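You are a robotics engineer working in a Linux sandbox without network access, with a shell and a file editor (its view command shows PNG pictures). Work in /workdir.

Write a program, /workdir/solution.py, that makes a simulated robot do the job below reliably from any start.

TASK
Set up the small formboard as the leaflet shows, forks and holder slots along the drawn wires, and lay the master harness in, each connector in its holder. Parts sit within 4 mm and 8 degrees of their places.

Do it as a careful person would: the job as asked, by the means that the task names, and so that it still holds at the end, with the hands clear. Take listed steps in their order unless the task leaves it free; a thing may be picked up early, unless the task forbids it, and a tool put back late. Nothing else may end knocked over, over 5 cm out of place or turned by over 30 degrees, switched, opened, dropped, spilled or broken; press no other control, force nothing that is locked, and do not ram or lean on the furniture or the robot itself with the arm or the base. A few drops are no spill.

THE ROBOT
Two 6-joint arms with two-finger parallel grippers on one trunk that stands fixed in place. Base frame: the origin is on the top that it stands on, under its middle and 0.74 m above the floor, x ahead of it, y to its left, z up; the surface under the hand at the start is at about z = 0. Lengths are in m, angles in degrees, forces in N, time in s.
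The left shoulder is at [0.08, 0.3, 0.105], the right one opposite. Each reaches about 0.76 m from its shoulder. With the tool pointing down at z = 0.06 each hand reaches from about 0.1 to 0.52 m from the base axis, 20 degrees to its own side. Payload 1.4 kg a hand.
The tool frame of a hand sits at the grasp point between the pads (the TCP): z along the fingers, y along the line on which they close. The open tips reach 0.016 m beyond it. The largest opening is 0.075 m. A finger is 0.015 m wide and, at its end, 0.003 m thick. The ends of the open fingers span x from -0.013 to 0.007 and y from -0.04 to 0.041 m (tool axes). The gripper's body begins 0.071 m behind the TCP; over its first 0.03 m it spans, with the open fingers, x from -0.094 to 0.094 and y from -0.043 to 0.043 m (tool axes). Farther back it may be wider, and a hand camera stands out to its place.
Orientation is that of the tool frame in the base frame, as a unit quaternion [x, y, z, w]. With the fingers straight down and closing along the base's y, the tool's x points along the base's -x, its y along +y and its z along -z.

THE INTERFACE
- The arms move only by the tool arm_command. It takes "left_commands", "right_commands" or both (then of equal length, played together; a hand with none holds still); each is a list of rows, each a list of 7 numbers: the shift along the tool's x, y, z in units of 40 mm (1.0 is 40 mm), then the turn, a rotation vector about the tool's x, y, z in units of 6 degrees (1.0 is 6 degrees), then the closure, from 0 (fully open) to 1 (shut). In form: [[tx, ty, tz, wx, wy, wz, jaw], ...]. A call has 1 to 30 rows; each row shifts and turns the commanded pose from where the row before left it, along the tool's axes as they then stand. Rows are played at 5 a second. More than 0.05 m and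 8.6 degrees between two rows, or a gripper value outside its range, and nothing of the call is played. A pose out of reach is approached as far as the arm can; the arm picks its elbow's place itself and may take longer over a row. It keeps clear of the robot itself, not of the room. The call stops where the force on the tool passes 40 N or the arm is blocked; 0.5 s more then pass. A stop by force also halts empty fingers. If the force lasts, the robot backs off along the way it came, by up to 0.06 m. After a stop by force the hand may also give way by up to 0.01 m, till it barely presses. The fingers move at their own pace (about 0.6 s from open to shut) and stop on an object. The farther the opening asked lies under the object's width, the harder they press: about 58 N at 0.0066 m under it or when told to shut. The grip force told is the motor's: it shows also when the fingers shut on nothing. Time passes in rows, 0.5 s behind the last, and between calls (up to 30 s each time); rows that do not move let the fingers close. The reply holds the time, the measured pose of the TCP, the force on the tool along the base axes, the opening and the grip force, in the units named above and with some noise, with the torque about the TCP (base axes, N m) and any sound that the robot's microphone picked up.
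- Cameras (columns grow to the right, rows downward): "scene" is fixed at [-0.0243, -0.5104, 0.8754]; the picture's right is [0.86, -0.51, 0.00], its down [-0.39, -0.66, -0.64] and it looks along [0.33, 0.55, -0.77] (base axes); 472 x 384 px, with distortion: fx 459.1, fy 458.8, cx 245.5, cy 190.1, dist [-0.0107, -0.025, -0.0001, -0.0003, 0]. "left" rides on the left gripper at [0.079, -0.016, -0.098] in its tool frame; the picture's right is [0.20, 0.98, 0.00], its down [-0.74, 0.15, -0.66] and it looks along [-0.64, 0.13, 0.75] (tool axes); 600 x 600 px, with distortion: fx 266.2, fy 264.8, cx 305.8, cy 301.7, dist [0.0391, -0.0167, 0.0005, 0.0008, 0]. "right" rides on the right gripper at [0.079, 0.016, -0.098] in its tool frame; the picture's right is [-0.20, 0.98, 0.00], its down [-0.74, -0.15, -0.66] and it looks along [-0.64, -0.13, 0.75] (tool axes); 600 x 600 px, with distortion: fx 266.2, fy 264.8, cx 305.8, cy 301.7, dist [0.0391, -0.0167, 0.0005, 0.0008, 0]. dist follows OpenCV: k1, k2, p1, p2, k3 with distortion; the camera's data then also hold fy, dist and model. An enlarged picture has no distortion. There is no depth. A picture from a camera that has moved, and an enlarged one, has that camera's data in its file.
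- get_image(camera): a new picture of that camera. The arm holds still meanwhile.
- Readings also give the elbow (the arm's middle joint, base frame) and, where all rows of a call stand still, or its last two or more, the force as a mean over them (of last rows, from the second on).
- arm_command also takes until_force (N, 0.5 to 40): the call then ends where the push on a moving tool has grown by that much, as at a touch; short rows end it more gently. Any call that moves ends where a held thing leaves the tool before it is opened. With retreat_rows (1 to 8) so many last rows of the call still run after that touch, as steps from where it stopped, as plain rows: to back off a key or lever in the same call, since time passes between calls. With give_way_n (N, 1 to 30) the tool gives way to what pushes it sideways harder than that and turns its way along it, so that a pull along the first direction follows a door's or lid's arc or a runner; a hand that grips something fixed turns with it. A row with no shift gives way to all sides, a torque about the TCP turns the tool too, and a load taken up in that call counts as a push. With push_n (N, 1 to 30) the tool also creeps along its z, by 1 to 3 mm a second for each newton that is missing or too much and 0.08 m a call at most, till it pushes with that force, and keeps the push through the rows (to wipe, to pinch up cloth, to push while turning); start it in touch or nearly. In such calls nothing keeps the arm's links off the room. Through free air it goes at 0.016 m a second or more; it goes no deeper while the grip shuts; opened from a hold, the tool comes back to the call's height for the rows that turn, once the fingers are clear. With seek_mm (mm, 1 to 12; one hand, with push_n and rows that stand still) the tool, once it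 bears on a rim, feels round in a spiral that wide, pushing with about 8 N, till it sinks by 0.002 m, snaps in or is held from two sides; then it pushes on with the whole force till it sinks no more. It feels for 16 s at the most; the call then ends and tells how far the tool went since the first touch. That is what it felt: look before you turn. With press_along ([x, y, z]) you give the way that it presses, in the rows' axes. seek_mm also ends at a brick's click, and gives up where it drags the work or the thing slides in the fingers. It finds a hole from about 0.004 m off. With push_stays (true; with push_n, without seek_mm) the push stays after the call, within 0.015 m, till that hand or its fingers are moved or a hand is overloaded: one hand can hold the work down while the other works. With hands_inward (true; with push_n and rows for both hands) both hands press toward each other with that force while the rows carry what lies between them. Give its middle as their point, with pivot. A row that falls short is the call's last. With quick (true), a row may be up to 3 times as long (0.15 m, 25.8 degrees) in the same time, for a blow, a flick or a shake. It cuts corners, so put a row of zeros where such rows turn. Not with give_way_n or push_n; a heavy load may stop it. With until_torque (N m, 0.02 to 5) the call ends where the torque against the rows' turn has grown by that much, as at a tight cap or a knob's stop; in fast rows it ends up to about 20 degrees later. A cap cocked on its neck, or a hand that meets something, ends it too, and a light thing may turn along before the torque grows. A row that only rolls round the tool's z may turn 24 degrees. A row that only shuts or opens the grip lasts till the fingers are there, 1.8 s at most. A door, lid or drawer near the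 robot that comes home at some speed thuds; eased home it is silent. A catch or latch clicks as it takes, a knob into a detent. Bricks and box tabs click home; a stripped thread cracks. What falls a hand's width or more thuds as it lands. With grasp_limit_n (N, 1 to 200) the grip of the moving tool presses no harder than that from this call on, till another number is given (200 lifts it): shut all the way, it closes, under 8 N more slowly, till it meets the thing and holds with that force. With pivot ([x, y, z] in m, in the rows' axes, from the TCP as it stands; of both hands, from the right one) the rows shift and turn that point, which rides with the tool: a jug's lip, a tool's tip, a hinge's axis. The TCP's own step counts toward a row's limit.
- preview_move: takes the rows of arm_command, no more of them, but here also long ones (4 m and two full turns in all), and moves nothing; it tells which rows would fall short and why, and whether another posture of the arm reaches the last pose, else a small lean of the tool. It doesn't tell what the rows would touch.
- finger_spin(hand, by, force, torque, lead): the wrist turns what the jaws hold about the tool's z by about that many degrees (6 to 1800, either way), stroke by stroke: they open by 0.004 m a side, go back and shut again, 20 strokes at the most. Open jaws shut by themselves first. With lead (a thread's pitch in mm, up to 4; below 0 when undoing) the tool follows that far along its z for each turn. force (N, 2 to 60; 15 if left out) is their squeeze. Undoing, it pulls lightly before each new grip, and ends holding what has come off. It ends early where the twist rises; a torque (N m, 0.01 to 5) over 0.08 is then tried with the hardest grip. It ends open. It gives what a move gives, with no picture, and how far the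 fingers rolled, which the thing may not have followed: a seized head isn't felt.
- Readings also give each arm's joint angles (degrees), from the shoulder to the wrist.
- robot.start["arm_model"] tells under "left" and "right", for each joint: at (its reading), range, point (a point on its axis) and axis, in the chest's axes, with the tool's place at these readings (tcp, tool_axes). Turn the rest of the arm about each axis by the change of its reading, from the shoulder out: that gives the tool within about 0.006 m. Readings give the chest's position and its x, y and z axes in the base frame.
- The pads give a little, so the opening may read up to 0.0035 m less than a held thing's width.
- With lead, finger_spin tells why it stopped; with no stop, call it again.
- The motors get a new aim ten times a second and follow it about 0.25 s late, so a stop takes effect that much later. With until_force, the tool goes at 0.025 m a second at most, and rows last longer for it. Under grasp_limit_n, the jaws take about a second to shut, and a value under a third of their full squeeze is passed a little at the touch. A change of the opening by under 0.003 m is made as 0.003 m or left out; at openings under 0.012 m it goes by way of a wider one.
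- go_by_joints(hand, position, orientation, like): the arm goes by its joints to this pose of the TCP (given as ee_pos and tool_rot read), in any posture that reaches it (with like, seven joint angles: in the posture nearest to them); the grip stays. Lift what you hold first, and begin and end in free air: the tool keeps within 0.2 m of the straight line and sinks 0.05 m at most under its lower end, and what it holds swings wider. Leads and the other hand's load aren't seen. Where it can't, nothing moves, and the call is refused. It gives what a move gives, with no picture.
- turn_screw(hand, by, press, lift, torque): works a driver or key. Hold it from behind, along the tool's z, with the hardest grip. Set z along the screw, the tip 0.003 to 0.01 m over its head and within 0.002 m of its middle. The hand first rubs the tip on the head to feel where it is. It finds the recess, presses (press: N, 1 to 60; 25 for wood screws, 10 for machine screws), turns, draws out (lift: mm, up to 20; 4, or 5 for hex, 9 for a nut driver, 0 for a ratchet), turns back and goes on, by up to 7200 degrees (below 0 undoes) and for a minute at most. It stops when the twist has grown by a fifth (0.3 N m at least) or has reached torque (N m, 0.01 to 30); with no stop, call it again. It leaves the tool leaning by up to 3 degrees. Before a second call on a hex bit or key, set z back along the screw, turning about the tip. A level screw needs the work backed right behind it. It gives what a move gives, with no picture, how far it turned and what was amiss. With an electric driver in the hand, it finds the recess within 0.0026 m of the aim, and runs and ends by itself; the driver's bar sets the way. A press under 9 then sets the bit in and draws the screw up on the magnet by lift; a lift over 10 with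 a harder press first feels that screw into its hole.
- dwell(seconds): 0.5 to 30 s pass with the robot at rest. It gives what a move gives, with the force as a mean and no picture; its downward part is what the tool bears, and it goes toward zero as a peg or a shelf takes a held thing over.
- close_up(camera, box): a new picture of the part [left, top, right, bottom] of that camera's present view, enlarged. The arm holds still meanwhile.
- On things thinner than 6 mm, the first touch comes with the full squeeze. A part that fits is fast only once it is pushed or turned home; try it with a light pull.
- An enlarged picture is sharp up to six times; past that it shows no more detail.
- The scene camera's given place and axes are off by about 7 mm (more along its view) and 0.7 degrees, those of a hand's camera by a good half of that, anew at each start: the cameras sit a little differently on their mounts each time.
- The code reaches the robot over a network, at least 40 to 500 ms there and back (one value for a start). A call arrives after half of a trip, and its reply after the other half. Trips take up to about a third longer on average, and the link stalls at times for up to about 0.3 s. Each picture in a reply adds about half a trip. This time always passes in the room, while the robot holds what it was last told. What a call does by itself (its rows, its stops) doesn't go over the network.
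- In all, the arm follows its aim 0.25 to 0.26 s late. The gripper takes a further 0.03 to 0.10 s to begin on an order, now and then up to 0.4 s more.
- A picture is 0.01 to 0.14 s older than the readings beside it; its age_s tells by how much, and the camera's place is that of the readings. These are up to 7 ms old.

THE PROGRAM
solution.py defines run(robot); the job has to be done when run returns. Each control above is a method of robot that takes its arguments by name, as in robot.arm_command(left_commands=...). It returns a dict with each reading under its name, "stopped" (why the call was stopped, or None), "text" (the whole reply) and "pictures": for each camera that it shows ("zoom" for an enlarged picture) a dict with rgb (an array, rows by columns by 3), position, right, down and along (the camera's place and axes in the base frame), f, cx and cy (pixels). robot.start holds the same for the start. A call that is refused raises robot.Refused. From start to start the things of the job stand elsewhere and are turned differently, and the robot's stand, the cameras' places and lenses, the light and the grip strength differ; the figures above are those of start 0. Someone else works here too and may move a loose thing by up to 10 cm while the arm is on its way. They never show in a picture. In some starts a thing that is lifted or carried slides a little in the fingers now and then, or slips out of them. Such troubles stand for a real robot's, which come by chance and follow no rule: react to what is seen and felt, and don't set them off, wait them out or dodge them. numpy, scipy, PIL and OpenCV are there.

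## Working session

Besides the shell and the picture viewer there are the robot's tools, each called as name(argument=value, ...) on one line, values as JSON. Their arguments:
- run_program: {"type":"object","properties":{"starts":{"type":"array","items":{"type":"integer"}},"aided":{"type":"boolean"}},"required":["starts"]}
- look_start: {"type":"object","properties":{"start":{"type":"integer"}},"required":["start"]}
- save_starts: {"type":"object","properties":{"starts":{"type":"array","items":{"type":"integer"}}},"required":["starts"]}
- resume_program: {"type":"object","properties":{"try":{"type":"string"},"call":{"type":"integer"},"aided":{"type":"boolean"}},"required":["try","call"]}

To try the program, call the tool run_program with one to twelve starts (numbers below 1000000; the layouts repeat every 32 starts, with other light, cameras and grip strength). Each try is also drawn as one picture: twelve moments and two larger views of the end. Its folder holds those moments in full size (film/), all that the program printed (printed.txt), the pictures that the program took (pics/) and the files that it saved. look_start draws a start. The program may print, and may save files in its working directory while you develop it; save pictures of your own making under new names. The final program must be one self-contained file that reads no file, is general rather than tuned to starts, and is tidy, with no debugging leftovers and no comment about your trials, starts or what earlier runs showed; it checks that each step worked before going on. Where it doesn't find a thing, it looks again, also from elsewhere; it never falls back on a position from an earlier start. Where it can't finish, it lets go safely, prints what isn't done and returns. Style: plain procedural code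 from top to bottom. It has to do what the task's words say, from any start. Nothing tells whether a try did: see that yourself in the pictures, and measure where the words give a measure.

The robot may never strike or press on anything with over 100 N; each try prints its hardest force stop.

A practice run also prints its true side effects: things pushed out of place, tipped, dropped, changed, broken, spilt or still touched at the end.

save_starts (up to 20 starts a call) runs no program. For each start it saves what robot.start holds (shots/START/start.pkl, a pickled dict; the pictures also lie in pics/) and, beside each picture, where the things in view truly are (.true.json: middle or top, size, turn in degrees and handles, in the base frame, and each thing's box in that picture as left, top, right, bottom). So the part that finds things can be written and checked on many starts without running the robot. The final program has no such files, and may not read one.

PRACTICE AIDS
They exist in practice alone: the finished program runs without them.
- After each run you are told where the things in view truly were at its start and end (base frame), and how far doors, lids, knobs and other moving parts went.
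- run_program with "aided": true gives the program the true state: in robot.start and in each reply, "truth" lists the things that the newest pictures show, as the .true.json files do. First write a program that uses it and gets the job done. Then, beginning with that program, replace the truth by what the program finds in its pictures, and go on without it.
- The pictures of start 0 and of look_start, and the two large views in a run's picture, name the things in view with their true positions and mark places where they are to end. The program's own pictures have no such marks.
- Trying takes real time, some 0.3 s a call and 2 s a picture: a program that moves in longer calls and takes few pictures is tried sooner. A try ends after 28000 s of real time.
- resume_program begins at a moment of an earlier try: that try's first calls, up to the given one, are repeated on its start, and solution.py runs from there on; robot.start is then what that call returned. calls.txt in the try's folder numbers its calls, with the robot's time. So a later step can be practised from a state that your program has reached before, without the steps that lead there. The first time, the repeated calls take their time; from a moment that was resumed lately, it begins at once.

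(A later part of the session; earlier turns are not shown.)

```bash
cd /workdir; ls -la . dev dev/src runs; wc -l dev/src/*
```

```text
.:
total 40
drwxr-xr-x  7 agent agent 4096 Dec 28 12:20 .
drwxr-xr-x 22 root  root  4096 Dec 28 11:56 ..
drwxr-xr-x  4 agent agent 4096 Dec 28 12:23 dev
drwxr-xr-x  2 agent agent 4096 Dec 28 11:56 pics
drwxr-xr-x  9 agent agent 4096 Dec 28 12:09 runs
drwxr-xr-x 34 agent agent 4096 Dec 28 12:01 shots
-rw-r--r--  1 agent agent 6665 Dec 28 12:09 solution.py
drwxr-xr-x  3 agent agent 4096 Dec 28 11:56 start0

dev:
total 5728
drwxr-xr-x 4 agent agent    4096 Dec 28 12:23 .
drwxr-xr-x 7 agent agent    4096 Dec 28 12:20 ..
-rw-r--r-- 1 agent agent    3099 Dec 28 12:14 board0.py
-rw-r--r-- 1 agent agent 5776039 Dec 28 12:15 cal.pkl
-rw-r--r-- 1 agent agent    1705 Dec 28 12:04 e1.py
-rw-r--r-- 1 agent agent    1622 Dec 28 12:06 e2.py
-rw-r--r-- 1 agent agent    2245 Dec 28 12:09 e3.py
-rw-r--r-- 1 agent agent    2358 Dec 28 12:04 kin.py
-rw-r--r-- 1 agent agent     755 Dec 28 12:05 mont.py
-rw-r--r-- 1 agent agent    2062 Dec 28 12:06 mv.py
-rw-r--r-- 1 agent agent     728 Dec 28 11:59 sheet.py
drwxr-xr-x 2 agent agent    4096 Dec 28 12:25 src
-rw-r--r-- 1 agent agent    1438 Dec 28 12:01 stats.py
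-rw-r--r-- 1 agent agent     999 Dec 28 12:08 t1.py
-rw-r--r-- 1 agent agent    1342 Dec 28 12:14 t2.py
-rw-r--r-- 1 agent agent     916 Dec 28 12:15 t3.py
-rw-r--r-- 1 agent agent    2367 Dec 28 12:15 t4.py
-rw-r--r-- 1 agent agent    1460 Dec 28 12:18 t5.py
-rw-r--r-- 1 agent agent    2462 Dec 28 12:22 t6.py
-rw-r--r-- 1 agent agent    1278 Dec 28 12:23 t7.py
drwxr-xr-x 2 agent agent    4096 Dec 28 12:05 v
-rw-r--r-- 1 agent agent     995 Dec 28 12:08 vis0.py

dev/src:
total 56
drwxr-xr-x 2 agent agent 4096 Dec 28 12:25 .
drwxr-xr-x 4 agent agent 4096 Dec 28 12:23 ..
-rw-r--r-- 1 agent agent 3524 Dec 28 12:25 01_head.py
-rw-r--r-- 1 agent agent 4612 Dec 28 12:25 02_arm.py
-rw-r--r-- 1 agent agent 6664 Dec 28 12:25 03_shapes.py
-rw-r--r-- 1 agent agent 9789 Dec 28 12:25 04_vision.py
-rw-r--r-- 1 agent agent 6528 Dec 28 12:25 06_clear.py
-rw-r--r-- 1 agent agent 6803 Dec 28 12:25 07_move.py

runs:
total 36
drwxr-xr-x 9 agent agent 4096 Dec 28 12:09 .
drwxr-xr-x 7 agent agent 4096 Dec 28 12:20 ..
drwxr-xr-x 3 agent agent 4096 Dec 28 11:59 002_start1
drwxr-xr-x 4 agent agent 4096 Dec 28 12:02 004_start10
drwxr-xr-x 4 agent agent 4096 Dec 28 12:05 005_start12
drwxr-xr-x 4 agent agent 4096 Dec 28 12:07 006_start12
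drwxr-xr-x 4 agent agent 4096 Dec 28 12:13 007_start10
drwxr-xr-x 4 agent agent 4096 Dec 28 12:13 007_start42
drwxr-xr-x 4 agent agent 4096 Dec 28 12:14 007_start74
  106 dev/src/01_head.py
  100 dev/src/02_arm.py
  139 dev/src/03_shapes.py
  187 dev/src/04_vision.py
  127 dev/src/06_clear.py
  143 dev/src/07_move.py
  802 total
```

```bash
cd /workdir/dev/src; cat 01_head.py 02_arm.py 03_shapes.py
```

```text
"""Set up the formboard as its leaflet shows and lay the master harness in.

Both arms first calibrate themselves on the drawing of the board. The hand cameras then find every
part by fitting its shape to the edges in the pictures. A planner picks grasps that clear everything
nearby, by way of a free hole where a part has to be stood up or passed to the other hand. Each part
is measured again in the fingers before it is put in, and looked at afterwards.

Lengths are in metres and angles in radians; tables of sizes are in millimetres. A pose is a 4 x 4
matrix, and a twist is a shift followed by a rotation vector.
"""
import itertools
from types import SimpleNamespace as Record

import cv2
import numpy as np
from scipy.spatial import ConvexHull
from scipy.spatial.transform import Rotation

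MM = 0.001
DEG = np.pi / 180
X, Y, Z = 0, 1, 2
UP = np.array([0.0, 0.0, 1.0])


# ---------------------------------------------------------------- poses

def shift(x=0.0, y=0.0, z=0.0):
    x, y, z = np.broadcast_arrays(x, y, z)
    pose = np.tile(np.eye(4), x.shape + (1, 1))
    pose[..., 0, 3], pose[..., 1, 3], pose[..., 2, 3] = x, y, z
    return pose


def turn(axis, angle):
    i, j = (axis + 1) % 3, (axis + 2) % 3
    pose = np.tile(np.eye(4), np.shape(angle) + (1, 1))
    pose[..., i, i] = pose[..., j, j] = np.cos(angle)
    pose[..., j, i] = np.sin(angle)
    pose[..., i, j] = -np.sin(angle)
    return pose


def inverse(pose):
    result = np.array(pose, float)
    result[..., :3, :3] = np.swapaxes(pose[..., :3, :3], -1, -2)
    result[..., :3, 3] = -np.einsum("...ji,...j->...i", pose[..., :3, :3], pose[..., :3, 3])
    return result


def from_twist(twist):
    twist = np.array(twist, float)
    pose = shift(twist[..., 0], twist[..., 1], twist[..., 2])
    turns = Rotation.from_rotvec(twist[..., 3:].reshape(-1, 3)).as_matrix()
    pose[..., :3, :3] = turns.reshape(twist.shape[:-1] + (3, 3))
    return pose


def to_twist(pose):
    turns = Rotation.from_matrix(pose[..., :3, :3].reshape(-1, 3, 3)).as_rotvec()
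    return np.concatenate([pose[..., :3, 3], turns.reshape(pose.shape[:-2] + (3,))], -1)


def twist_map(pose):
    """The matrix that takes a small twist from the axes of this pose to the outer axes."""
    rotation = pose[:3, :3]
    return np.block([[rotation, np.cross(pose[:3, 3], rotation.T).T], [np.zeros((3, 3)), rotation]])


def carry(pose, points):
    return np.asarray(points) @ np.swapaxes(pose[..., :3, :3], -1, -2) + pose[..., None, :3, 3]


def carry_point(pose, point):
    return pose[..., :3, :3] @ np.asarray(point, float) + pose[..., :3, 3]


def length(vectors):
    return np.linalg.norm(vectors, axis=-1)


def unit(vectors):
    return vectors / np.maximum(length(vectors), 1e-12)[..., None]


def pose_gap(first, second):
    """The distance and the angle between two poses."""
    twist = to_twist(inverse(first) @ second)
    return length(twist[..., :3]), length(twist[..., 3:])


def heading(pose):
    return np.arctan2(pose[..., 1, 0], pose[..., 0, 0])


def spread(distance, angle):
    """The covariance of a pose that is uncertain by this distance and this angle."""
    return np.diag(np.concatenate([np.ones(3) * distance, np.ones(3) * angle]) ** 2)


def grid(*axes):
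    return np.stack(np.meshgrid(*axes, indexing="ij"), -1).reshape(-1, len(axes)).T


def points_along(start, end, step):
    count = max(1, int(round(length(np.subtract(end, start)) / step)))
    return start + np.outer((np.arange(count) + 0.5) / count, np.subtract(end, start))


# ---------------------------------------------------------------- the arms

SIDES = ("left", "right")
ARM_BASE = {"left": shift(0.06, 0.3, 0.105), "right": shift(0.06, -0.3, 0.105)}
SHOULDER, UPPER_ARM, FOREARM, WRIST, ELBOW_BEND = 0.02, 0.264, 0.2523, 0.0741, 13.76 * DEG
HAND = shift(0.0439, 0, 0.166)
JOINTS_LOW = np.array([-140, -84, 28, -85, -72, -114]) * DEG
JOINTS_HIGH = np.array([140, 114, 168, 85, 72, 114]) * DEG
FULL_OPENING = 0.075

# What calibration finds for an arm: joint offsets, twists of its base and its camera, and sag.
OFFSETS, BASE_TWIST, CAMERA_TWIST, SAG = slice(0, 6), slice(6, 12), slice(12, 18), slice(18, 22)
ERROR_SIZES = np.array([3 * DEG] * 6 + [0.03, 0.03, 0.01] + [1.2 * DEG, 1.2 * DEG, 3 * DEG]
                       + [5 * MM] * 3 + [0.5 * DEG] * 3 + [0.1 * DEG, 0.2 * DEG, 0.6 * DEG, 0.8 * DEG])
NO_ERRORS = np.zeros(len(ERROR_SIZES))


def joint_errors(joints, errors):
    """How far the joints truly lie from their readings: an offset, and sag under gravity."""
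    upper, fore, tool = np.moveaxis(np.cumsum(joints[..., 1:4], -1), -1, 0)
    wrist = 8.8 * np.sin(tool) * (WRIST + 0.06 * np.cos(joints[..., 4]))
    elbow = wrist + 17.7 * FOREARM * np.sin(fore - ELBOW_BEND)
    shoulder = elbow + 28.4 * UPPER_ARM * np.sin(upper)
    swing = 0.53 * np.sin(joints[..., 4]) * np.cos(tool)
    sag = errors[..., SAG] * np.stack([shoulder, elbow, wrist, swing], -1)
    return errors[..., OFFSETS] + np.pad(sag, [(0, 0)] * (sag.ndim - 1) + [(1, 1)])


def link_poses(side, joints, errors):
    """The poses of the upper arm, the forearm, the wrist and the tool."""
    q = np.moveaxis(joints + joint_errors(joints, errors), -1, 0)
    base = ARM_BASE[side] @ from_twist(errors[..., BASE_TWIST])
    upper = base @ turn(Z, q[0]) @ shift(SHOULDER) @ turn(Y, q[1])
    fore = upper @ shift(z=UPPER_ARM) @ turn(Y, q[2] - ELBOW_BEND)
    wrist = fore @ shift(z=FOREARM) @ turn(Y, q[3] + ELBOW_BEND)
    return upper, fore, wrist, wrist @ shift(z=WRIST) @ turn(X, q[4]) @ turn(Z, q[5]) @ HAND


def tool_pose(side, joints, errors):
    return link_poses(side, joints, errors)[-1]


def solve_joints(side, tool, errors):
    """The joint readings that bring the tool to this pose; NaN where it is too far."""
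    hand = inverse(ARM_BASE[side] @ from_twist(errors[BASE_TWIST])) @ tool @ inverse(HAND)
    x, y, z = np.moveaxis(hand[..., :3, 3], -1, 0)
    yaw = np.arctan2(y, x)
    local = turn(Z, -yaw) @ hand
    pitch = np.arctan2(local[..., 0, 2], local[..., 2, 2]) % (2 * np.pi)
    out, up = np.hypot(x, y) - SHOULDER - WRIST * np.sin(pitch), z - WRIST * np.cos(pitch)
    cosine = (out ** 2 + up ** 2 - UPPER_ARM ** 2 - FOREARM ** 2) / (2 * UPPER_ARM * FOREARM)
    elbow = np.arccos(np.where(np.abs(cosine) <= 1, cosine, np.nan))
    upper = np.arctan2(out, up) - np.arctan2(FOREARM * np.sin(elbow), UPPER_ARM + FOREARM * np.cos(elbow))
    joints = np.stack([yaw, upper, elbow + ELBOW_BEND, pitch - upper - elbow - ELBOW_BEND,
                       np.arcsin(np.clip(-local[..., 1, 2], -1, 1)),
                       np.arctan2(local[..., 1, 0], local[..., 1, 1])], -1)
    return joints - joint_errors(joints - errors[OFFSETS], errors)


def joint_room(joints):
    """The angle left to the nearest end of a joint's range; below zero where out of reach."""
    room = np.minimum(joints - JOINTS_LOW, JOINTS_HIGH - joints).min(-1)
    return np.nan_to_num(room, nan=-1.0)


def read_tool(reply, side):
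    pose = shift(*reply[side + "_ee_pos"])
    pose[:3, :3] = Rotation.from_quat(reply[side + "_tool_rot"]).as_matrix()
    return pose


def read_camera(picture):
    pose = shift(*picture["position"])
    axes = np.column_stack([picture["right"], picture["down"], picture["along"]])
    pose[:3, :3] = Rotation.from_matrix(axes).as_matrix()
    return pose


def new_arm(start, side):
    picture = start["pictures"][side]
    return Record(side=side, errors=NO_ERRORS.copy(), opening=start[side + "_width"], load=None,
                  mount=inverse(read_tool(start, side)) @ read_camera(picture),
                  joints=solve_joints(side, read_tool(start, side), NO_ERRORS),
                  lens=Record(f=picture["f"], centre=np.array([picture["cx"], picture["cy"]]),
                              size=picture["rgb"].shape[0]),
                  gain=None, calibrated=False)


def tool_of(arm, joints=None):
    return tool_pose(arm.side, arm.joints if joints is None else joints, arm.errors)


def mount_of(arm):
    return arm.mount @ from_twist(arm.errors[CAMERA_TWIST])


def joints_for(arm, tool):
    return solve_joints(arm.side, tool, arm.errors)


# ---------------------------------------------------------------- shapes

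def loft(*levels):
    """The corners of a convex piece from level rectangles (z, x from, x to, y from, y to)."""
    return np.array([(x, y, z) for z, x0, x1, y0, y1 in levels for x in (x0, x1) for y in (y0, y1)]) * MM


def lathe(*levels):
    """The corners of a convex round piece from level circles (z, radius)."""
    angles = np.arange(24) * 15 * DEG
    return np.array([(r * np.cos(a), r * np.sin(a), z) for z, r in levels for a in angles]) * MM


def mirrored(piece):
    return [piece, piece * [1, -1, 1]]


def piece_planes(pieces):
    """The bounding planes of convex pieces, padded to one array."""
    planes = [np.unique(ConvexHull(piece).equations.round(7), axis=0) for piece in pieces]
    most = max(len(rows) for rows in planes)
    return np.array([np.vstack([rows] + [rows[:1]] * (most - len(rows))) for rows in planes])


def solid(body, peg=(), step=1.2 * MM):
    """A shape made of convex pieces, with points along its edges and the two faces at each."""
    pieces = list(body) + list(peg)
    planes = piece_planes(pieces)
    rows = []
    for index, piece in enumerate(pieces):
        hull = ConvexHull(piece)
        for face, corner in itertools.product(range(len(hull.simplices)), range(3)):
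            other = hull.neighbors[face, corner]
            normals = hull.equations[[face, other], :3]
            start, end = piece[np.delete(hull.simplices[face], corner)]
            if other > face and normals[0] @ normals[1] < 0.9995:
                rows += [[*point, *unit(end - start), *normals.ravel(), index < len(body)]
                         for point in points_along(start, end, step)]
    rows = np.array(rows)
    points, along, first, second = (rows[:, i:i + 3] for i in (0, 3, 6, 9))
    covered = np.zeros(len(rows), bool)
    for normal, other in ((first, second), (second, first)):
        inward = -unit(other - normal * np.sum(normal * other, 1)[:, None])
        probe = points + (0.05 * normal + 0.15 * inward) * MM
        covered |= (np.einsum("nk,pfk->npf", probe, planes[..., :3]) + planes[..., 3]).max(2).min(1) < 0
    free = ~covered
    return Record(pieces=pieces, body=list(body), planes=planes, points=points[free], along=along[free],
                  first=first[free], second=second[free], signed=rows[free, 12] > 0)


def drawing(lines, step=2.5):
    """A flat shape from lines (x, y, x, y, signed) that are darker on their left where signed."""
    rows = []
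    for x0, y0, x1, y1, signed in lines:
        start, end = np.array([x0, y0, 0.0]), np.array([x1, y1, 0.0])
        rows += [[*point * MM, *unit(end - start), signed] for point in points_along(start, end, step)]
    rows = np.array(rows)
    return Record(planes=None, points=rows[:, :3], along=rows[:, 3:6], signed=rows[:, 6] > 0)


def frame_lines(x, y, half_x, half_y, signed=True, corner=1.0, dark_inside=True):
    lines = [(x - half_x + corner, y - half_y, x + half_x - corner, y - half_y),
             (x + half_x, y - half_y + corner, x + half_x, y + half_y - corner),
             (x + half_x - corner, y + half_y, x - half_x + corner, y + half_y),
             (x - half_x, y + half_y - corner, x - half_x, y - half_y + corner)]
    return [(line if dark_inside else line[2:] + line[:2]) + (signed,) for line in lines]


def stroke_lines(x0, y0, x1, y1, half_width):
    dx, dy = unit(np.array([y1 - y0, x0 - x1], float)) * half_width
    return [(x0 + dx, y0 + dy, x1 + dx, y1 + dy, True), (x1 - dx, y1 - dy, x0 - dx, y0 - dy, True)]


def box(pose, low, high):
    """An obstacle: a box between two corners (in mm) in the axes of a pose."""
    low, high = np.multiply(low, MM), np.multiply(high, MM)
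    return Record(pose=pose @ shift(*(low + high) / 2), half=(high - low) / 2)


# The board, in its own axes: x along the trunk from white to orange, z up from its top.
# A place is (kind, x, y, the heading of the wire or of the holder's slot), in the leaflet's steps.
STEPS = [[("fork", -115, 0, 0), ("fork", -35, 0, 0), ("fork", 30, 0, 0), ("fork", 112, 0, 0)],
         [("fork", -70, 38, 90), ("fork", -55, -70, 0), ("fork", 108, 70, 0)],
         [("post", 74, 56, 0), ("post", -14, -56, 0)],
         [("green", -70, 80, -90), ("red", 155, 70, 180), ("white", -160, 0, 0),
          ("orange", 160, 0, 180), ("yellow", -105, -70, 0)]]
PLACES = [place for step in STEPS for place in step]
HOLDERS = [place[0] for place in STEPS[3]]
SPARE_HOLES = [(-150, 70), (-10, 70), (70, -60), (140, -70)]
BOARD_TOP, BOARD_HALF = 22.0, (201.0, 121.0)
BLOCK_TOP, BLOCK_HALF = 21.0, (140.0, 88.0)
BLOCK_HOLES = [(x, y) for x in (-112, -56, 0, 56, 112) for y in (-58, 0, 58)]
LEAFLET_WIDTH, LEAFLET_HEIGHT, LEAFLET_DEPTH, LEAFLET_SLOPE = 420.0, 297.0, 193.0, 62 * DEG
HOLE_HALF, PEG_LENGTH = 6.2, 14.0


def board_drawing():
    lines = frame_lines(0, 0, 195, 115, dark_inside=False)
    for kind, x, y, angle in PLACES:
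        if kind != "post":
            half = (8.95, 13.9) if kind == "fork" else (21.2, 19.2)
            lines += frame_lines(x, y, *(half[::-1] if angle % 180 else half))
    for start, end in [(-137, -126), (-104, -74), (-66, -46), (-24, -4), (4, 19), (41, 56), (64, 101), (123, 137)]:
        lines += stroke_lines(start, 0, end, 0, 3.3)
    for branch in [(-70, 5, -70, 27), (-70, 49, -70, 57), (0, -5, 0, -46), (60, 5, 60, 46), (82, 70, 97, 70),
                   (119, 70, 132, 70), (-22, -70, -44, -70), (-66, -70, -82, -70)]:
        lines += stroke_lines(*branch, 2.62)
    return drawing(lines)


def block_drawing():
    lines = frame_lines(0, 0, *BLOCK_HALF, signed=False)
    for x, y in BLOCK_HOLES:
        lines += frame_lines(x, y, HOLE_HALF, HOLE_HALF, signed=False, corner=2.0)
    return drawing(lines, 2.0)


BOARD, BLOCK = board_drawing(), block_drawing()

# The fingers, in tool axes: their far edge and their thickness from the tip back.
FINGER_Z = np.array([16.0, -11.0, -31.0, -43.0, -51.0, -66.0])
FINGER_BACK = np.array([-6.5, -31.5, -50.0, -70.0, -96.0, -96.0])
FINGER_THICK = np.array([3.0, 7.5, 16.8, 22.3, 26.0, 26.0])
FINGER_FRONT = 6.5


def finger_pieces(opening):
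    inner = opening / 2 / MM
    levels = [(z, back, FINGER_FRONT, inner, inner + thick)
              for z, back, thick in zip(FINGER_Z, FINGER_BACK, FINGER_THICK)]
    return [piece for pair in zip(levels, levels[1:]) for piece in mirrored(loft(*pair))]


def gripper_pieces(opening):
    reach = max(opening / 2 / MM + 26, 43)
    return finger_pieces(opening) + [loft((-63, -96, 8, -reach, reach), (-86, -96, 8, -43, 43)),
                                     loft((-86, -75, -13, -31, 31), (-190, -75, -13, -31, 31))]
```

```bash
cd /workdir/dev/src; cat 04_vision.py 06_clear.py 07_move.py
```

```text
# ---------------------------------------------------------------- pictures

CREAM = np.array([190.0, 183.0, 166.0])


def take_picture(job, arm, point=None, size=None):
    """A picture from a hand's camera: its whole view, or enlarged to this size around a point."""
    lens, corner, width = arm.lens, np.zeros(2), arm.lens.size
    if point is not None:
        local = carry_point(inverse(tool_of(arm) @ mount_of(arm)), point)
        width = np.clip(lens.f * size * length(local) / local[2] ** 2, lens.size / 6, lens.size)
        corner = np.clip(lens.centre + lens.f * local[:2] / local[2] - width / 2, 0, lens.size - width)
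    frame = [int(value) for value in (*corner, *(corner.astype(int) + int(width)))]
    shot = job.robot.close_up(camera=arm.side, box=frame)["pictures"]["zoom"]
    arm.joints = solve_joints(arm.side, read_camera(shot) @ inverse(arm.mount), NO_ERRORS)
    return Record(arm=arm, joints=arm.joints, opening=arm.opening, rgb=shot["rgb"], f=shot["f"],
                  centre=np.array([shot["cx"], shot["cy"]]) - 0.5)


def camera_of(picture):
    return tool_of(picture.arm, picture.joints) @ mount_of(picture.arm)


def balanced(picture):
    """The picture, smoothed, with the colours set so that the board looks cream."""
    gain = 1.0 if picture.arm.gain is None else picture.arm.gain
    return cv2.GaussianBlur(picture.rgb.astype(np.float32), (0, 0), 0.8) * np.float32(gain)


def project(view, points):
    """The pixels of points that are given in the camera's axes."""
    return view.centre + view.f * points[..., :2] / np.maximum(points[..., 2:], 0.005)


def pixel_rays(view, pixels):
    return np.concatenate([(pixels - view.centre) / view.f, np.ones(np.shape(pixels)[:-1] + (1,))], -1)


def point_at_height(picture, pixels, height):
    camera = camera_of(picture)
    rays = pixel_rays(picture, pixels) @ camera[:3, :3].T
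    return camera[:3, 3] + rays * ((camera[2, 3] - height) / np.maximum(-rays[..., 2:], 0.01))


def sample(image, pixels, outside=0.0):
    pixels = np.clip(pixels, -9000, 9000).astype(np.float32)
    flat = pixels.reshape(-1, pixels.shape[-2], 2)
    values = cv2.remap(image, flat, None, cv2.INTER_LINEAR, borderValue=(outside,) * 4)
    return values.reshape(pixels.shape[:-1] + image.shape[2:])


def outline(picture, pose, pieces, margin=0):
    """The mask of convex pieces whose pose is given in the camera's axes, grown by some pixels."""
    mask = np.zeros(picture.rgb.shape[:2], np.uint8)
    for piece in pieces:
        local = carry(pose, piece)
        if local[:, 2].max() > 0.01:
            pixels = np.clip(project(picture, local), -8000, 8000)
            cv2.fillConvexPoly(mask, cv2.convexHull((pixels * 8).round().astype(np.int32)), 1, shift=3)
    return grown(mask, margin)


def grown(mask, margin):
    return cv2.distanceTransform((mask == 0).astype(np.uint8), cv2.DIST_L2, 3) <= margin


def box_corners(obstacle):
    return carry(obstacle.pose, np.array(list(itertools.product(*zip(-obstacle.half, obstacle.half)))))


def gripper_mask(picture, margin):
    """Where the camera's own gripper is in a picture; the margin is a length at the fingers."""
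    return outline(picture, inverse(mount_of(picture.arm)), gripper_pieces(picture.opening), margin * picture.f / 0.125)


def sight_blocked(eye, points, obstacles):
    """Whether a box stands between the eye and each point; both may be arrays."""
    blocked = np.zeros(np.broadcast_shapes(np.shape(eye), np.shape(points))[:-1], bool)
    for obstacle in obstacles:
        start = (points - obstacle.pose[:3, 3]) @ obstacle.pose[:3, :3]
        way = (eye - points) @ obstacle.pose[:3, :3] + 1e-12
        first, second = (-obstacle.half - start) / way, (obstacle.half - start) / way
        enter, leave = np.minimum(first, second).max(-1), np.maximum(first, second).min(-1)
        blocked |= np.maximum(enter, 0) < np.minimum(leave, 1)
    return blocked


# ---------------------------------------------------------------- fitting shapes to edges

def visible_edges(shape, pose):
    """The edge points of a shape that the camera sees: their indices, the way out, and their sign."""
    eye = inverse(pose)[:3, 3]
    if shape.planes is None:
        return np.arange(len(shape.points)), np.cross(shape.along, UP), shape.signed
    to_eye = unit(eye - shape.points)
    first, second = np.sum(shape.first * to_eye, 1), np.sum(shape.second * to_eye, 1)
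    contour = first * second < 0
    crease = (np.minimum(first, second) > 0.12) & (np.sum(shape.first * shape.second, 1) < 0.9)
    index = np.flatnonzero(contour | crease)
    bulge = unit(shape.first[index] + shape.second[index])
    out = unit(np.cross(shape.along[index], to_eye[index]))
    out *= np.where(np.sum(out * bulge, 1) < 0, -1, 1)[:, None]
    start = shape.points[index] + np.where(contour[index, None], 0.25 * out, 0.1 * bulge) * MM
    height = np.einsum("nk,pfk->npf", start, shape.planes[..., :3]) + shape.planes[..., 3]
    slope = np.einsum("nk,pfk->npf", to_eye[index], shape.planes[..., :3]) + 1e-12
    enter = np.where(slope < 0, -height / slope, -np.inf).max(2)
    leave = np.where(slope > 0, -height / slope, np.inf).min(2)
    crossed = enter < leave
    seen = ~(crossed & (leave > 0)).any(1)
    on_outline = contour[index] & ~crossed[:, :len(shape.body)].any(1) & shape.signed[index]
    return index[seen], out[seen], on_outline[seen]


def edge_view(picture, signed_image, hidden=None, obstacles=()):
    """What a fit needs of a picture. Signed edges rise outward in the signed image, from 0 to 1."""
    image = np.dstack([np.log(balanced(picture) + 25), signed_image]).astype(np.float32)
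    if hidden is not None:
        image[hidden] = np.nan
    return Record(image=image, f=picture.f, centre=picture.centre, camera=camera_of(picture), obstacles=obstacles)


def measure_edges(view, shape, pose, reach):
    """Look across each visible edge of the shape for the edge in the picture, this many pixels far."""
    local = inverse(view.camera) @ pose
    index, out, signed = visible_edges(shape, local)
    points, along = shape.points[index], shape.along[index]
    in_camera = carry(local, points)
    pixels = project(view, in_camera)
    tangent = unit(project(view, carry(local, points + 1e-4 * along)) - pixels)
    normal = np.column_stack([tangent[:, 1], -tangent[:, 0]])
    normal *= np.sign(np.sum(normal * (project(view, carry(local, points + 1e-4 * out)) - pixels), 1))[:, None]
    keep = (in_camera[:, 2] > 0.03) & np.isfinite(sample(view.image, pixels[None], np.nan)[0, :, 3])
    keep &= ~sight_blocked(view.camera[:3, 3], carry(pose, points), view.obstacles)
    if keep.sum() < 8:
        return None
    points, pixels, normal, tangent, signed = (a[keep] for a in (points, pixels, normal, tangent, signed))
    steps = np.arange(-np.ceil(reach) - 2, np.ceil(reach) + 2.5)
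    across = pixels[:, None] + normal[:, None] * steps[:, None]
    profile = sum(sample(view.image, across + side * tangent[:, None], np.nan) for side in (-1.5, 0, 1.5)) / 3
    change = np.nan_to_num(profile[:, 2:] - profile[:, :-2])
    strength = np.where(signed[:, None], change[..., 3] * 4, length(change[..., :3]) * 6)
    peak = (strength[:, 1:-1] >= strength[:, :-2]) & (strength[:, 1:-1] >= strength[:, 2:])
    appeal = peak * np.minimum(strength[:, 1:-1], 1.5) * (1 - 0.6 * (steps[2:-2] / (reach + 1)) ** 2)
    best = appeal.argmax(1)
    before, at, after = (strength[np.arange(len(best)), best + k] for k in range(3))
    offset = steps[best + 2] + np.clip(0.5 * (before - after) / np.minimum(before - 2 * at + after, -1e-6), -1, 1)
    weight = np.clip((at - 0.2) / 0.5, 0, 1) * (appeal.max(1) > 0)
    return Record(points=points, normal=normal, pixels=pixels, found=pixels + normal * offset[:, None],
                  offset=offset, weight=weight, signed=signed)


def edge_equations(view, edges, pose, scale):
    """The normal equations that pull the shape's edges onto those found, for a twist of the shape."""
    local = inverse(view.camera) @ pose
    points = carry(local, edges.points)
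    miss = np.sum((edges.found - project(view, points)) * edges.normal, 1)
    depth = np.maximum(points[:, 2:], 0.005)
    pull = np.column_stack([edges.normal, -np.sum(edges.normal * points[:, :2] / depth, 1)]) * view.f / depth
    pull = pull @ local[:3, :3]
    jacobian = np.hstack([pull, np.cross(edges.points, pull)])
    weight = edges.weight * np.where(edges.signed, 1.0, 0.5) / (1 + (miss / scale) ** 2) ** 2 / 4
    return jacobian.T @ (jacobian * weight[:, None]), jacobian.T @ (weight * miss)


def fit_shape(view, shape, pose, covariance, reaches, prior=None):
    """Fit the pose of a shape to a picture, held to a prior pose (the first guess, if none is given).

    The result has the pose, its covariance, what the picture alone tells of it, and the share of the
    shape's edges that the picture shows. It is None if the shape is out of sight.
    """
    prior, stiffness = pose if prior is None else prior, np.linalg.inv(covariance)
    for reach in reaches:
        edges = measure_edges(view, shape, pose, reach)
        if edges is None:
            return None
        for narrowing in (1.0, 0.5, 0.35):
            information, pull = edge_equations(view, edges, pose, max(reach * narrowing, 1.0))
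            pull += stiffness @ to_twist(inverse(pose) @ prior)
            pose = pose @ from_twist(np.linalg.solve(information + stiffness, pull))
    edges = measure_edges(view, shape, pose, 2)
    if edges is None:
        return None
    edges.matched = edges.weight * np.exp(-(edges.offset / 1.8) ** 2)
    return Record(pose=pose, information=information, covariance=np.linalg.inv(information + stiffness),
                  edges=edges, match=edges.matched.mean(), count=edges.matched.sum())


# ---------------------------------------------------------------- keeping clear

ROBOT_BOXES = [box(np.eye(4), (-50, -50, 0), (50, 50, 42)), box(np.eye(4), (-36, -36, 0), (36, 36, 90)),
               box(shift(z=0.07) @ turn(Y, -20 * DEG), (-26, -26, 0), (26, 26, 700))]
TABLE = box(np.eye(4), (-2000, -2000, -100), (2000, 2000, 0))
ROOM = [box(np.eye(4), (745, -2000, 0), (900, 2000, 900)), box(np.eye(4), (-900, -900, 0), (900, -720, 900))]


def ball_row(start, end, radius, step):
    return [(*point, radius) for point in np.linspace(start, end, int(length(np.subtract(end, start)) / step) + 2)]


def finger_balls():
    """Balls (x, y, z, radius) that fill one finger whose inner face is at y = 0, and points on its edges."""
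    balls, z = [], FINGER_Z[0] - 1.5
    while z > FINGER_Z[-1]:
        radius, back = np.interp(-z, -FINGER_Z, FINGER_THICK) / 2, np.interp(-z, -FINGER_Z, FINGER_BACK)
        step = max(4.0, 1.2 * radius)
        balls += ball_row((back + 1.4 * radius, radius, z), (FINGER_FRONT - radius, radius, z), radius, step)
        z -= step
    for face, edge in itertools.product((0, 1), (FINGER_BACK, np.full(6, FINGER_FRONT))):
        corners = np.column_stack([edge, face * FINGER_THICK, FINGER_Z])
        balls += [ball for pair in zip(corners, corners[1:]) for ball in ball_row(*pair, 0.0, 8.0)]
    return np.unique(np.array(balls), axis=0) * MM


FINGER_BALLS = finger_balls()
PALM_BALLS = np.array([ball for y in (-34, -11, 11, 34) for ball in ball_row((-86, y, -77), (-2, y, -77), 15, 17)]
                      + ball_row((-44, 0, -105), (-44, 0, -175), 35, 20) + [(-84, 0, -100, 24)]
                      + ball_row((-10, 0, -122), (65, 0, -117), 14, 12)) * MM
LINK_BALLS = [np.array(rows) * MM for rows in (
    ball_row((0, 0, 110), (0, 0, 264), 48, 40),
    ball_row((-30, 0, 50), (0, 0, 252), 46, 40),
    ball_row((0, 0, 0), (0, 0, 74), 42, 40) + ball_row((-30, 0, 35), (-70, 0, 72), 46, 30))]


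def hand_balls(arm, opening):
    finger = FINGER_BALLS + [0, opening / 2, 0, 0]
    camera = [*(arm.mount[:3, 3] + [5 * MM, 0, -9 * MM]), 21 * MM]
    return np.vstack([finger, finger * [1, -1, 1, 1], PALM_BALLS, camera])


def box_clearance(centres, radii, obstacles):
    """For each set of balls, how far it stays from the boxes (up to 30 mm; below zero inside)."""
    clearance = np.full(centres.shape[:-2], 0.03)
    centres = centres.astype(np.float32)
    low, high = (centres - radii[:, None]).min(-2) - 0.03, (centres + radii[:, None]).max(-2) + 0.03
    for obstacle in obstacles:
        middle, extent = obstacle.pose[:3, 3], np.abs(obstacle.pose[:3, :3]) @ obstacle.half
        near = np.all((middle + extent > low) & (middle - extent < high), -1)
        if near.any():
            local = np.abs((centres[near] - np.float32(middle)) @ np.float32(obstacle.pose[:3, :3]))
            x, y, z = np.moveaxis(local - np.float32(obstacle.half), -1, 0)
            outside = np.sqrt(np.maximum(x, 0) ** 2 + np.maximum(y, 0) ** 2 + np.maximum(z, 0) ** 2)
            distance = outside + np.minimum(np.maximum(np.maximum(x, y), z), 0)
            clearance[near] = np.minimum(clearance[near], (distance - radii).min(-1))
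    return clearance


def arm_clearance(arm, joints, obstacles, opening, load=None):
    """For each posture, how far the arm and what it carries (balls) stay from the boxes and from itself."""
    links = link_poses(arm.side, joints, arm.errors)
    hand = hand_balls(arm, opening)
    hand = hand if load is None else np.vstack([hand, load])
    centres = carry(links[3], hand[:, :3])
    clearance = box_clearance(centres, hand[:, 3], obstacles)
    limbs = np.concatenate([carry(link, balls[:, :3]) for link, balls in zip(links, LINK_BALLS)], -2)
    others = [obstacle for obstacle in obstacles if getattr(obstacle, "side", None) != arm.side]
    clearance = np.minimum(clearance, box_clearance(limbs, np.vstack(LINK_BALLS)[:, 3], others))
    for link, (low, high) in zip(links, [((-42, -42, 0), (42, 42, 264)), ((-55, -36, 0), (30, 36, 215))]):
        own = box_clearance(carry(inverse(link) @ links[3], hand[:, :3]), hand[:, 3], [box(np.eye(4), low, high)])
        clearance = np.minimum(clearance, own)
    return clearance


def base_boxes(arm):
    base = ARM_BASE[arm.side] @ shift(*arm.errors[BASE_TWIST][:2], -0.105)
    boxes = [box(base, (-39, -103, 0), (39, 103, 16)), box(base, (-46, -50, 0), (56, 50, 145))]
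    for obstacle in boxes:
        obstacle.side = arm.side
    return boxes


def arm_boxes(arm):
    upper, fore, wrist, tool = link_poses(arm.side, arm.joints, arm.errors)
    return [box(upper, (-55, -55, 0), (55, 55, 315)), box(fore, (-85, -50, -40), (50, 50, 300)),
            box(wrist, (-115, -50, -40), (50, 50, 120)), box(tool, (-105, -75, -170), (15, 75, 25)),
            box(tool, (0, -40, -140), (110, 40, -85))]


def plate_boxes(job):
    return [box(pose, (-half[0], -half[1], -top), (*half, 0))
            for pose, half, top in ((job.board, BOARD_HALF, BOARD_TOP), (job.block, BLOCK_HALF, BLOCK_TOP))
            if pose is not None]


def leaflet_boxes(job):
    """The leaflet and its stand; as long as it isn't found, all the room where it may be."""
    if job.leaflet is None:
        return [box(shift(0.48) @ turn(Y, 90 * DEG - LEAFLET_SLOPE), (0, -300, 0), (200, 600, 310))]
    half = LEAFLET_WIDTH / 2 + 3
    return [box(job.leaflet @ turn(X, LEAFLET_SLOPE), (-half, 0, -25), (half, LEAFLET_HEIGHT + 8, 3)),
            box(job.leaflet, (-half, 0, 0), (half, LEAFLET_DEPTH + 3, 7)),
            box(job.leaflet, (-half + 20, 120, 0), (half - 20, LEAFLET_DEPTH + 3, 220))]


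def standing_boxes(job, arm):
    """What stands tall around an arm: the leaflet and the rest of the robot."""
    other = job.arms["left" if arm.side == "right" else "right"]
    return ROBOT_BOXES + base_boxes(arm) + base_boxes(other) + arm_boxes(other) + leaflet_boxes(job)


def thing_boxes(things):
    return [box(thing.pose, low, high) for thing in things for low, high in KINDS[thing.kind].boxes]


def obstacles_for(job, arm, without=()):
    things = [thing for thing in job.things if not any(thing is other for other in without)]
    return [TABLE] + ROOM + standing_boxes(job, arm) + plate_boxes(job) + thing_boxes(things)


def airspace_for(job, arm):
    """Obstacles for travel: the hand also keeps above anything that could stand on the table."""
    ceiling = 64 if arm.calibrated else 82
    return [box(np.eye(4), (-2000, -2000, -100), (2000, 2000, ceiling))] + ROOM + standing_boxes(job, arm)


# ---------------------------------------------------------------- moving

TRAVEL_MARGIN = 5 * MM


def play(job, arm, rows, **options):
    """Play rows (twists of the tool) with the arm's present opening; return why it stopped, if it did."""
    closure = float(np.clip(1 - arm.opening / FULL_OPENING, 0, 1))
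    rows = [[*(row[:3] / 0.04).tolist(), *(row[3:] / (6 * DEG)).tolist(), closure] for row in np.array(rows)]
    for first in range(0, len(rows), 30):
        job.reply = job.robot.arm_command(**{arm.side + "_commands": rows[first:first + 30]}, **options)
        arm.joints = solve_joints(arm.side, read_tool(job.reply, arm.side), NO_ERRORS)
        if job.reply["stopped"]:
            return job.reply["stopped"]
    return None


def rows_through(arm, postures, speed):
    """Rows that lead along a dense list of postures, at a share of the top speed and with soft ends."""
    poses = tool_pose(arm.side, postures, NO_ERRORS)
    distance, angle = pose_gap(poses[:-1], poses[1:])
    effort = np.max([distance / 0.04, angle / (7 * DEG), np.abs(np.diff(postures, axis=0)).max(1) / (10 * DEG)], 0)
    progress = np.concatenate([[0], np.cumsum(effort + 1e-9)])
    count = int(np.ceil(progress[-1] / speed + 1.0))
    pace = np.cumsum(np.minimum(1, np.minimum(np.arange(count) + 1, count - np.arange(count)) / 2))
    stops = np.concatenate([[0], pace / pace[-1] * progress[-1]])
    joints = np.column_stack([np.interp(stops, progress, column) for column in postures.T])
    poses = tool_pose(arm.side, joints, NO_ERRORS)
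    return list(to_twist(inverse(poses[:-1]) @ poses[1:]))


def joint_line(*postures):
    legs = [np.linspace(a, b, int(np.abs(b - a).max() / (2 * DEG)) + 2)[1:] for a, b in zip(postures, postures[1:])]
    return np.vstack([postures[0]] + legs)


def straight_line(arm, goal, start=None):
    """The postures that take the tool straight to a pose."""
    start = tool_of(arm) if start is None else start
    twist = to_twist(inverse(start) @ goal)
    count = int(max(length(twist[:3]) / (4 * MM), length(twist[3:]) / (2 * DEG))) + 2
    return joints_for(arm, start @ from_twist(np.outer(np.linspace(0, 1, count), twist)))


def load_balls(arm):
    if arm.load is None:
        return None
    balls = KINDS[arm.load.kind].balls
    return np.column_stack([carry(arm.load.in_hand, balls[:, :3]), balls[:, 3]])


def find_path(job, arm, goal, obstacles):
    """Postures from the present one to the goal that keep clear, or come no nearer than the ends are."""
    def clearance(postures):
        return arm_clearance(arm, postures, obstacles, max(arm.opening, job.reply[arm.side + "_width"]), load_balls(arm))

    def is_free(*corners):
        path = joint_line(*corners)
        from_start, from_goal = np.abs(path - arm.joints).max(1), np.abs(path - goal).max(1)
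        needed = np.minimum(TRAVEL_MARGIN, np.minimum(ends[0] + 0.03 * from_start, ends[1] + 0.03 * from_goal) - MM)
        return all(np.all(clearance(path[part]) >= needed[part]) for part in (np.s_[2::4], np.s_[:]))

    def raised(joints):
        return [np.clip(joints + np.array([0, -lift, -lift * fold, lift * (1 + fold) / 2, 0, 0]) * DEG,
                        JOINTS_LOW, JOINTS_HIGH) for lift, fold in ((8, 0), (10, 1), (22, 0), (8, 3), (40, -0.4))]

    ends = clearance(np.array([arm.joints, goal]))
    if is_free(arm.joints, goal):
        return joint_line(arm.joints, goal)
    starts = [joints for joints in raised(arm.joints) if is_free(arm.joints, joints)] + [arm.joints]
    goals = [joints for joints in raised(goal) if is_free(joints, goal)] + [goal]
    for first, last in itertools.product(starts, goals):
        if is_free(first, last):
            return joint_line(arm.joints, first, last, goal)
    for attempt in range(300):
        first, last = starts[job.random.integers(len(starts))], goals[job.random.integers(len(goals))]
        between = (first + last) / 2 + job.random.normal(0, (15 + attempt / 6) * DEG, 6)
        between = np.clip(between, JOINTS_LOW, JOINTS_HIGH)
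        if 95 * DEG < between[1:4].sum() < 235 * DEG and is_free(first, between, last):
            return joint_line(arm.joints, first, between, last, goal)
    return None


def travel(job, arm, goal, obstacles=None):
    """Go to a posture through free air; return whether the arm got there."""
    path = find_path(job, arm, goal, airspace_for(job, arm) if obstacles is None else obstacles)
    if path is None:
        return False
    stopped = play(job, arm, rows_through(arm, path, 1.0 if arm.load is None else 0.7) + [np.zeros(6)] * 2)
    return not stopped and pose_gap(tool_of(arm), tool_of(arm, goal))[0] < 0.015


def set_opening(job, arm, opening, **options):
    arm.opening = opening
    play(job, arm, [np.zeros(6)] * 3, **options)
    return job.reply[arm.side + "_width"]


def park(job, arm):
    outward = 1 if arm.side == "left" else -1
    goal = np.array([20 * outward, -35, 110, 80, 0, 0]) * DEG
    return np.abs(arm.joints - goal).max() < 5 * DEG or travel(job, arm, goal)


def use_arm(job, arm):
    """Make room for an arm by parking the other one."""
    for other in job.arms.values():
        if other is not arm and other.load is None:
            park(job, other)


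# ---------------------------------------------------------------- choosing viewpoints

def viewpoints(job, arm, point, distances=(0.16, 0.3), count=1500):
    """Free postures from which the camera sees a point clear of the fingers, with the ways to the camera."""
    draw = job.random.uniform
    rays = unit(np.column_stack([draw(-0.45, 0.45, count), draw(-0.85, -0.3, count), np.ones(count)]))
    bearing = np.arctan2(*(point - ARM_BASE[arm.side][:3, 3])[1::-1])
    tools = (turn(Z, bearing + draw(-115, 115, count) * DEG) @ turn(Y, draw(120, 205, count) * DEG)
             @ turn(X, draw(-35, 35, count) * DEG))
    aims = carry(mount_of(arm), rays * draw(*distances, count)[:, None])
    tools[:, :3, 3] = point - np.einsum("nij,nj->ni", tools[:, :3, :3], aims)
    joints = joints_for(arm, tools)
    eyes = (tools @ mount_of(arm))[:, :3, 3]
    keep = (joint_room(joints) > 2 * DEG) & (unit(eyes - point)[:, 2] > 0.5)
    keep &= ~sight_blocked(eyes, point + 0.01 * UP, standing_boxes(job, arm))
    joints, eyes = joints[keep], eyes[keep]
    keep = arm_clearance(arm, joints, airspace_for(job, arm), arm.opening, load_balls(arm)) > TRAVEL_MARGIN + 3 * MM
    return joints[keep], eyes[keep] - point


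def joint_travel(arm, joints):
    return np.abs((joints - arm.joints) * [2, 2, 2, 1, 1, 1]).max(-1)


def go_to_best(job, arm, postures, costs):
    """Travel to the cheapest posture that can be reached; return its index, or None."""
    for index in np.argsort(costs)[:4]:
        if travel(job, arm, postures[index]):
            return index
    return None
```

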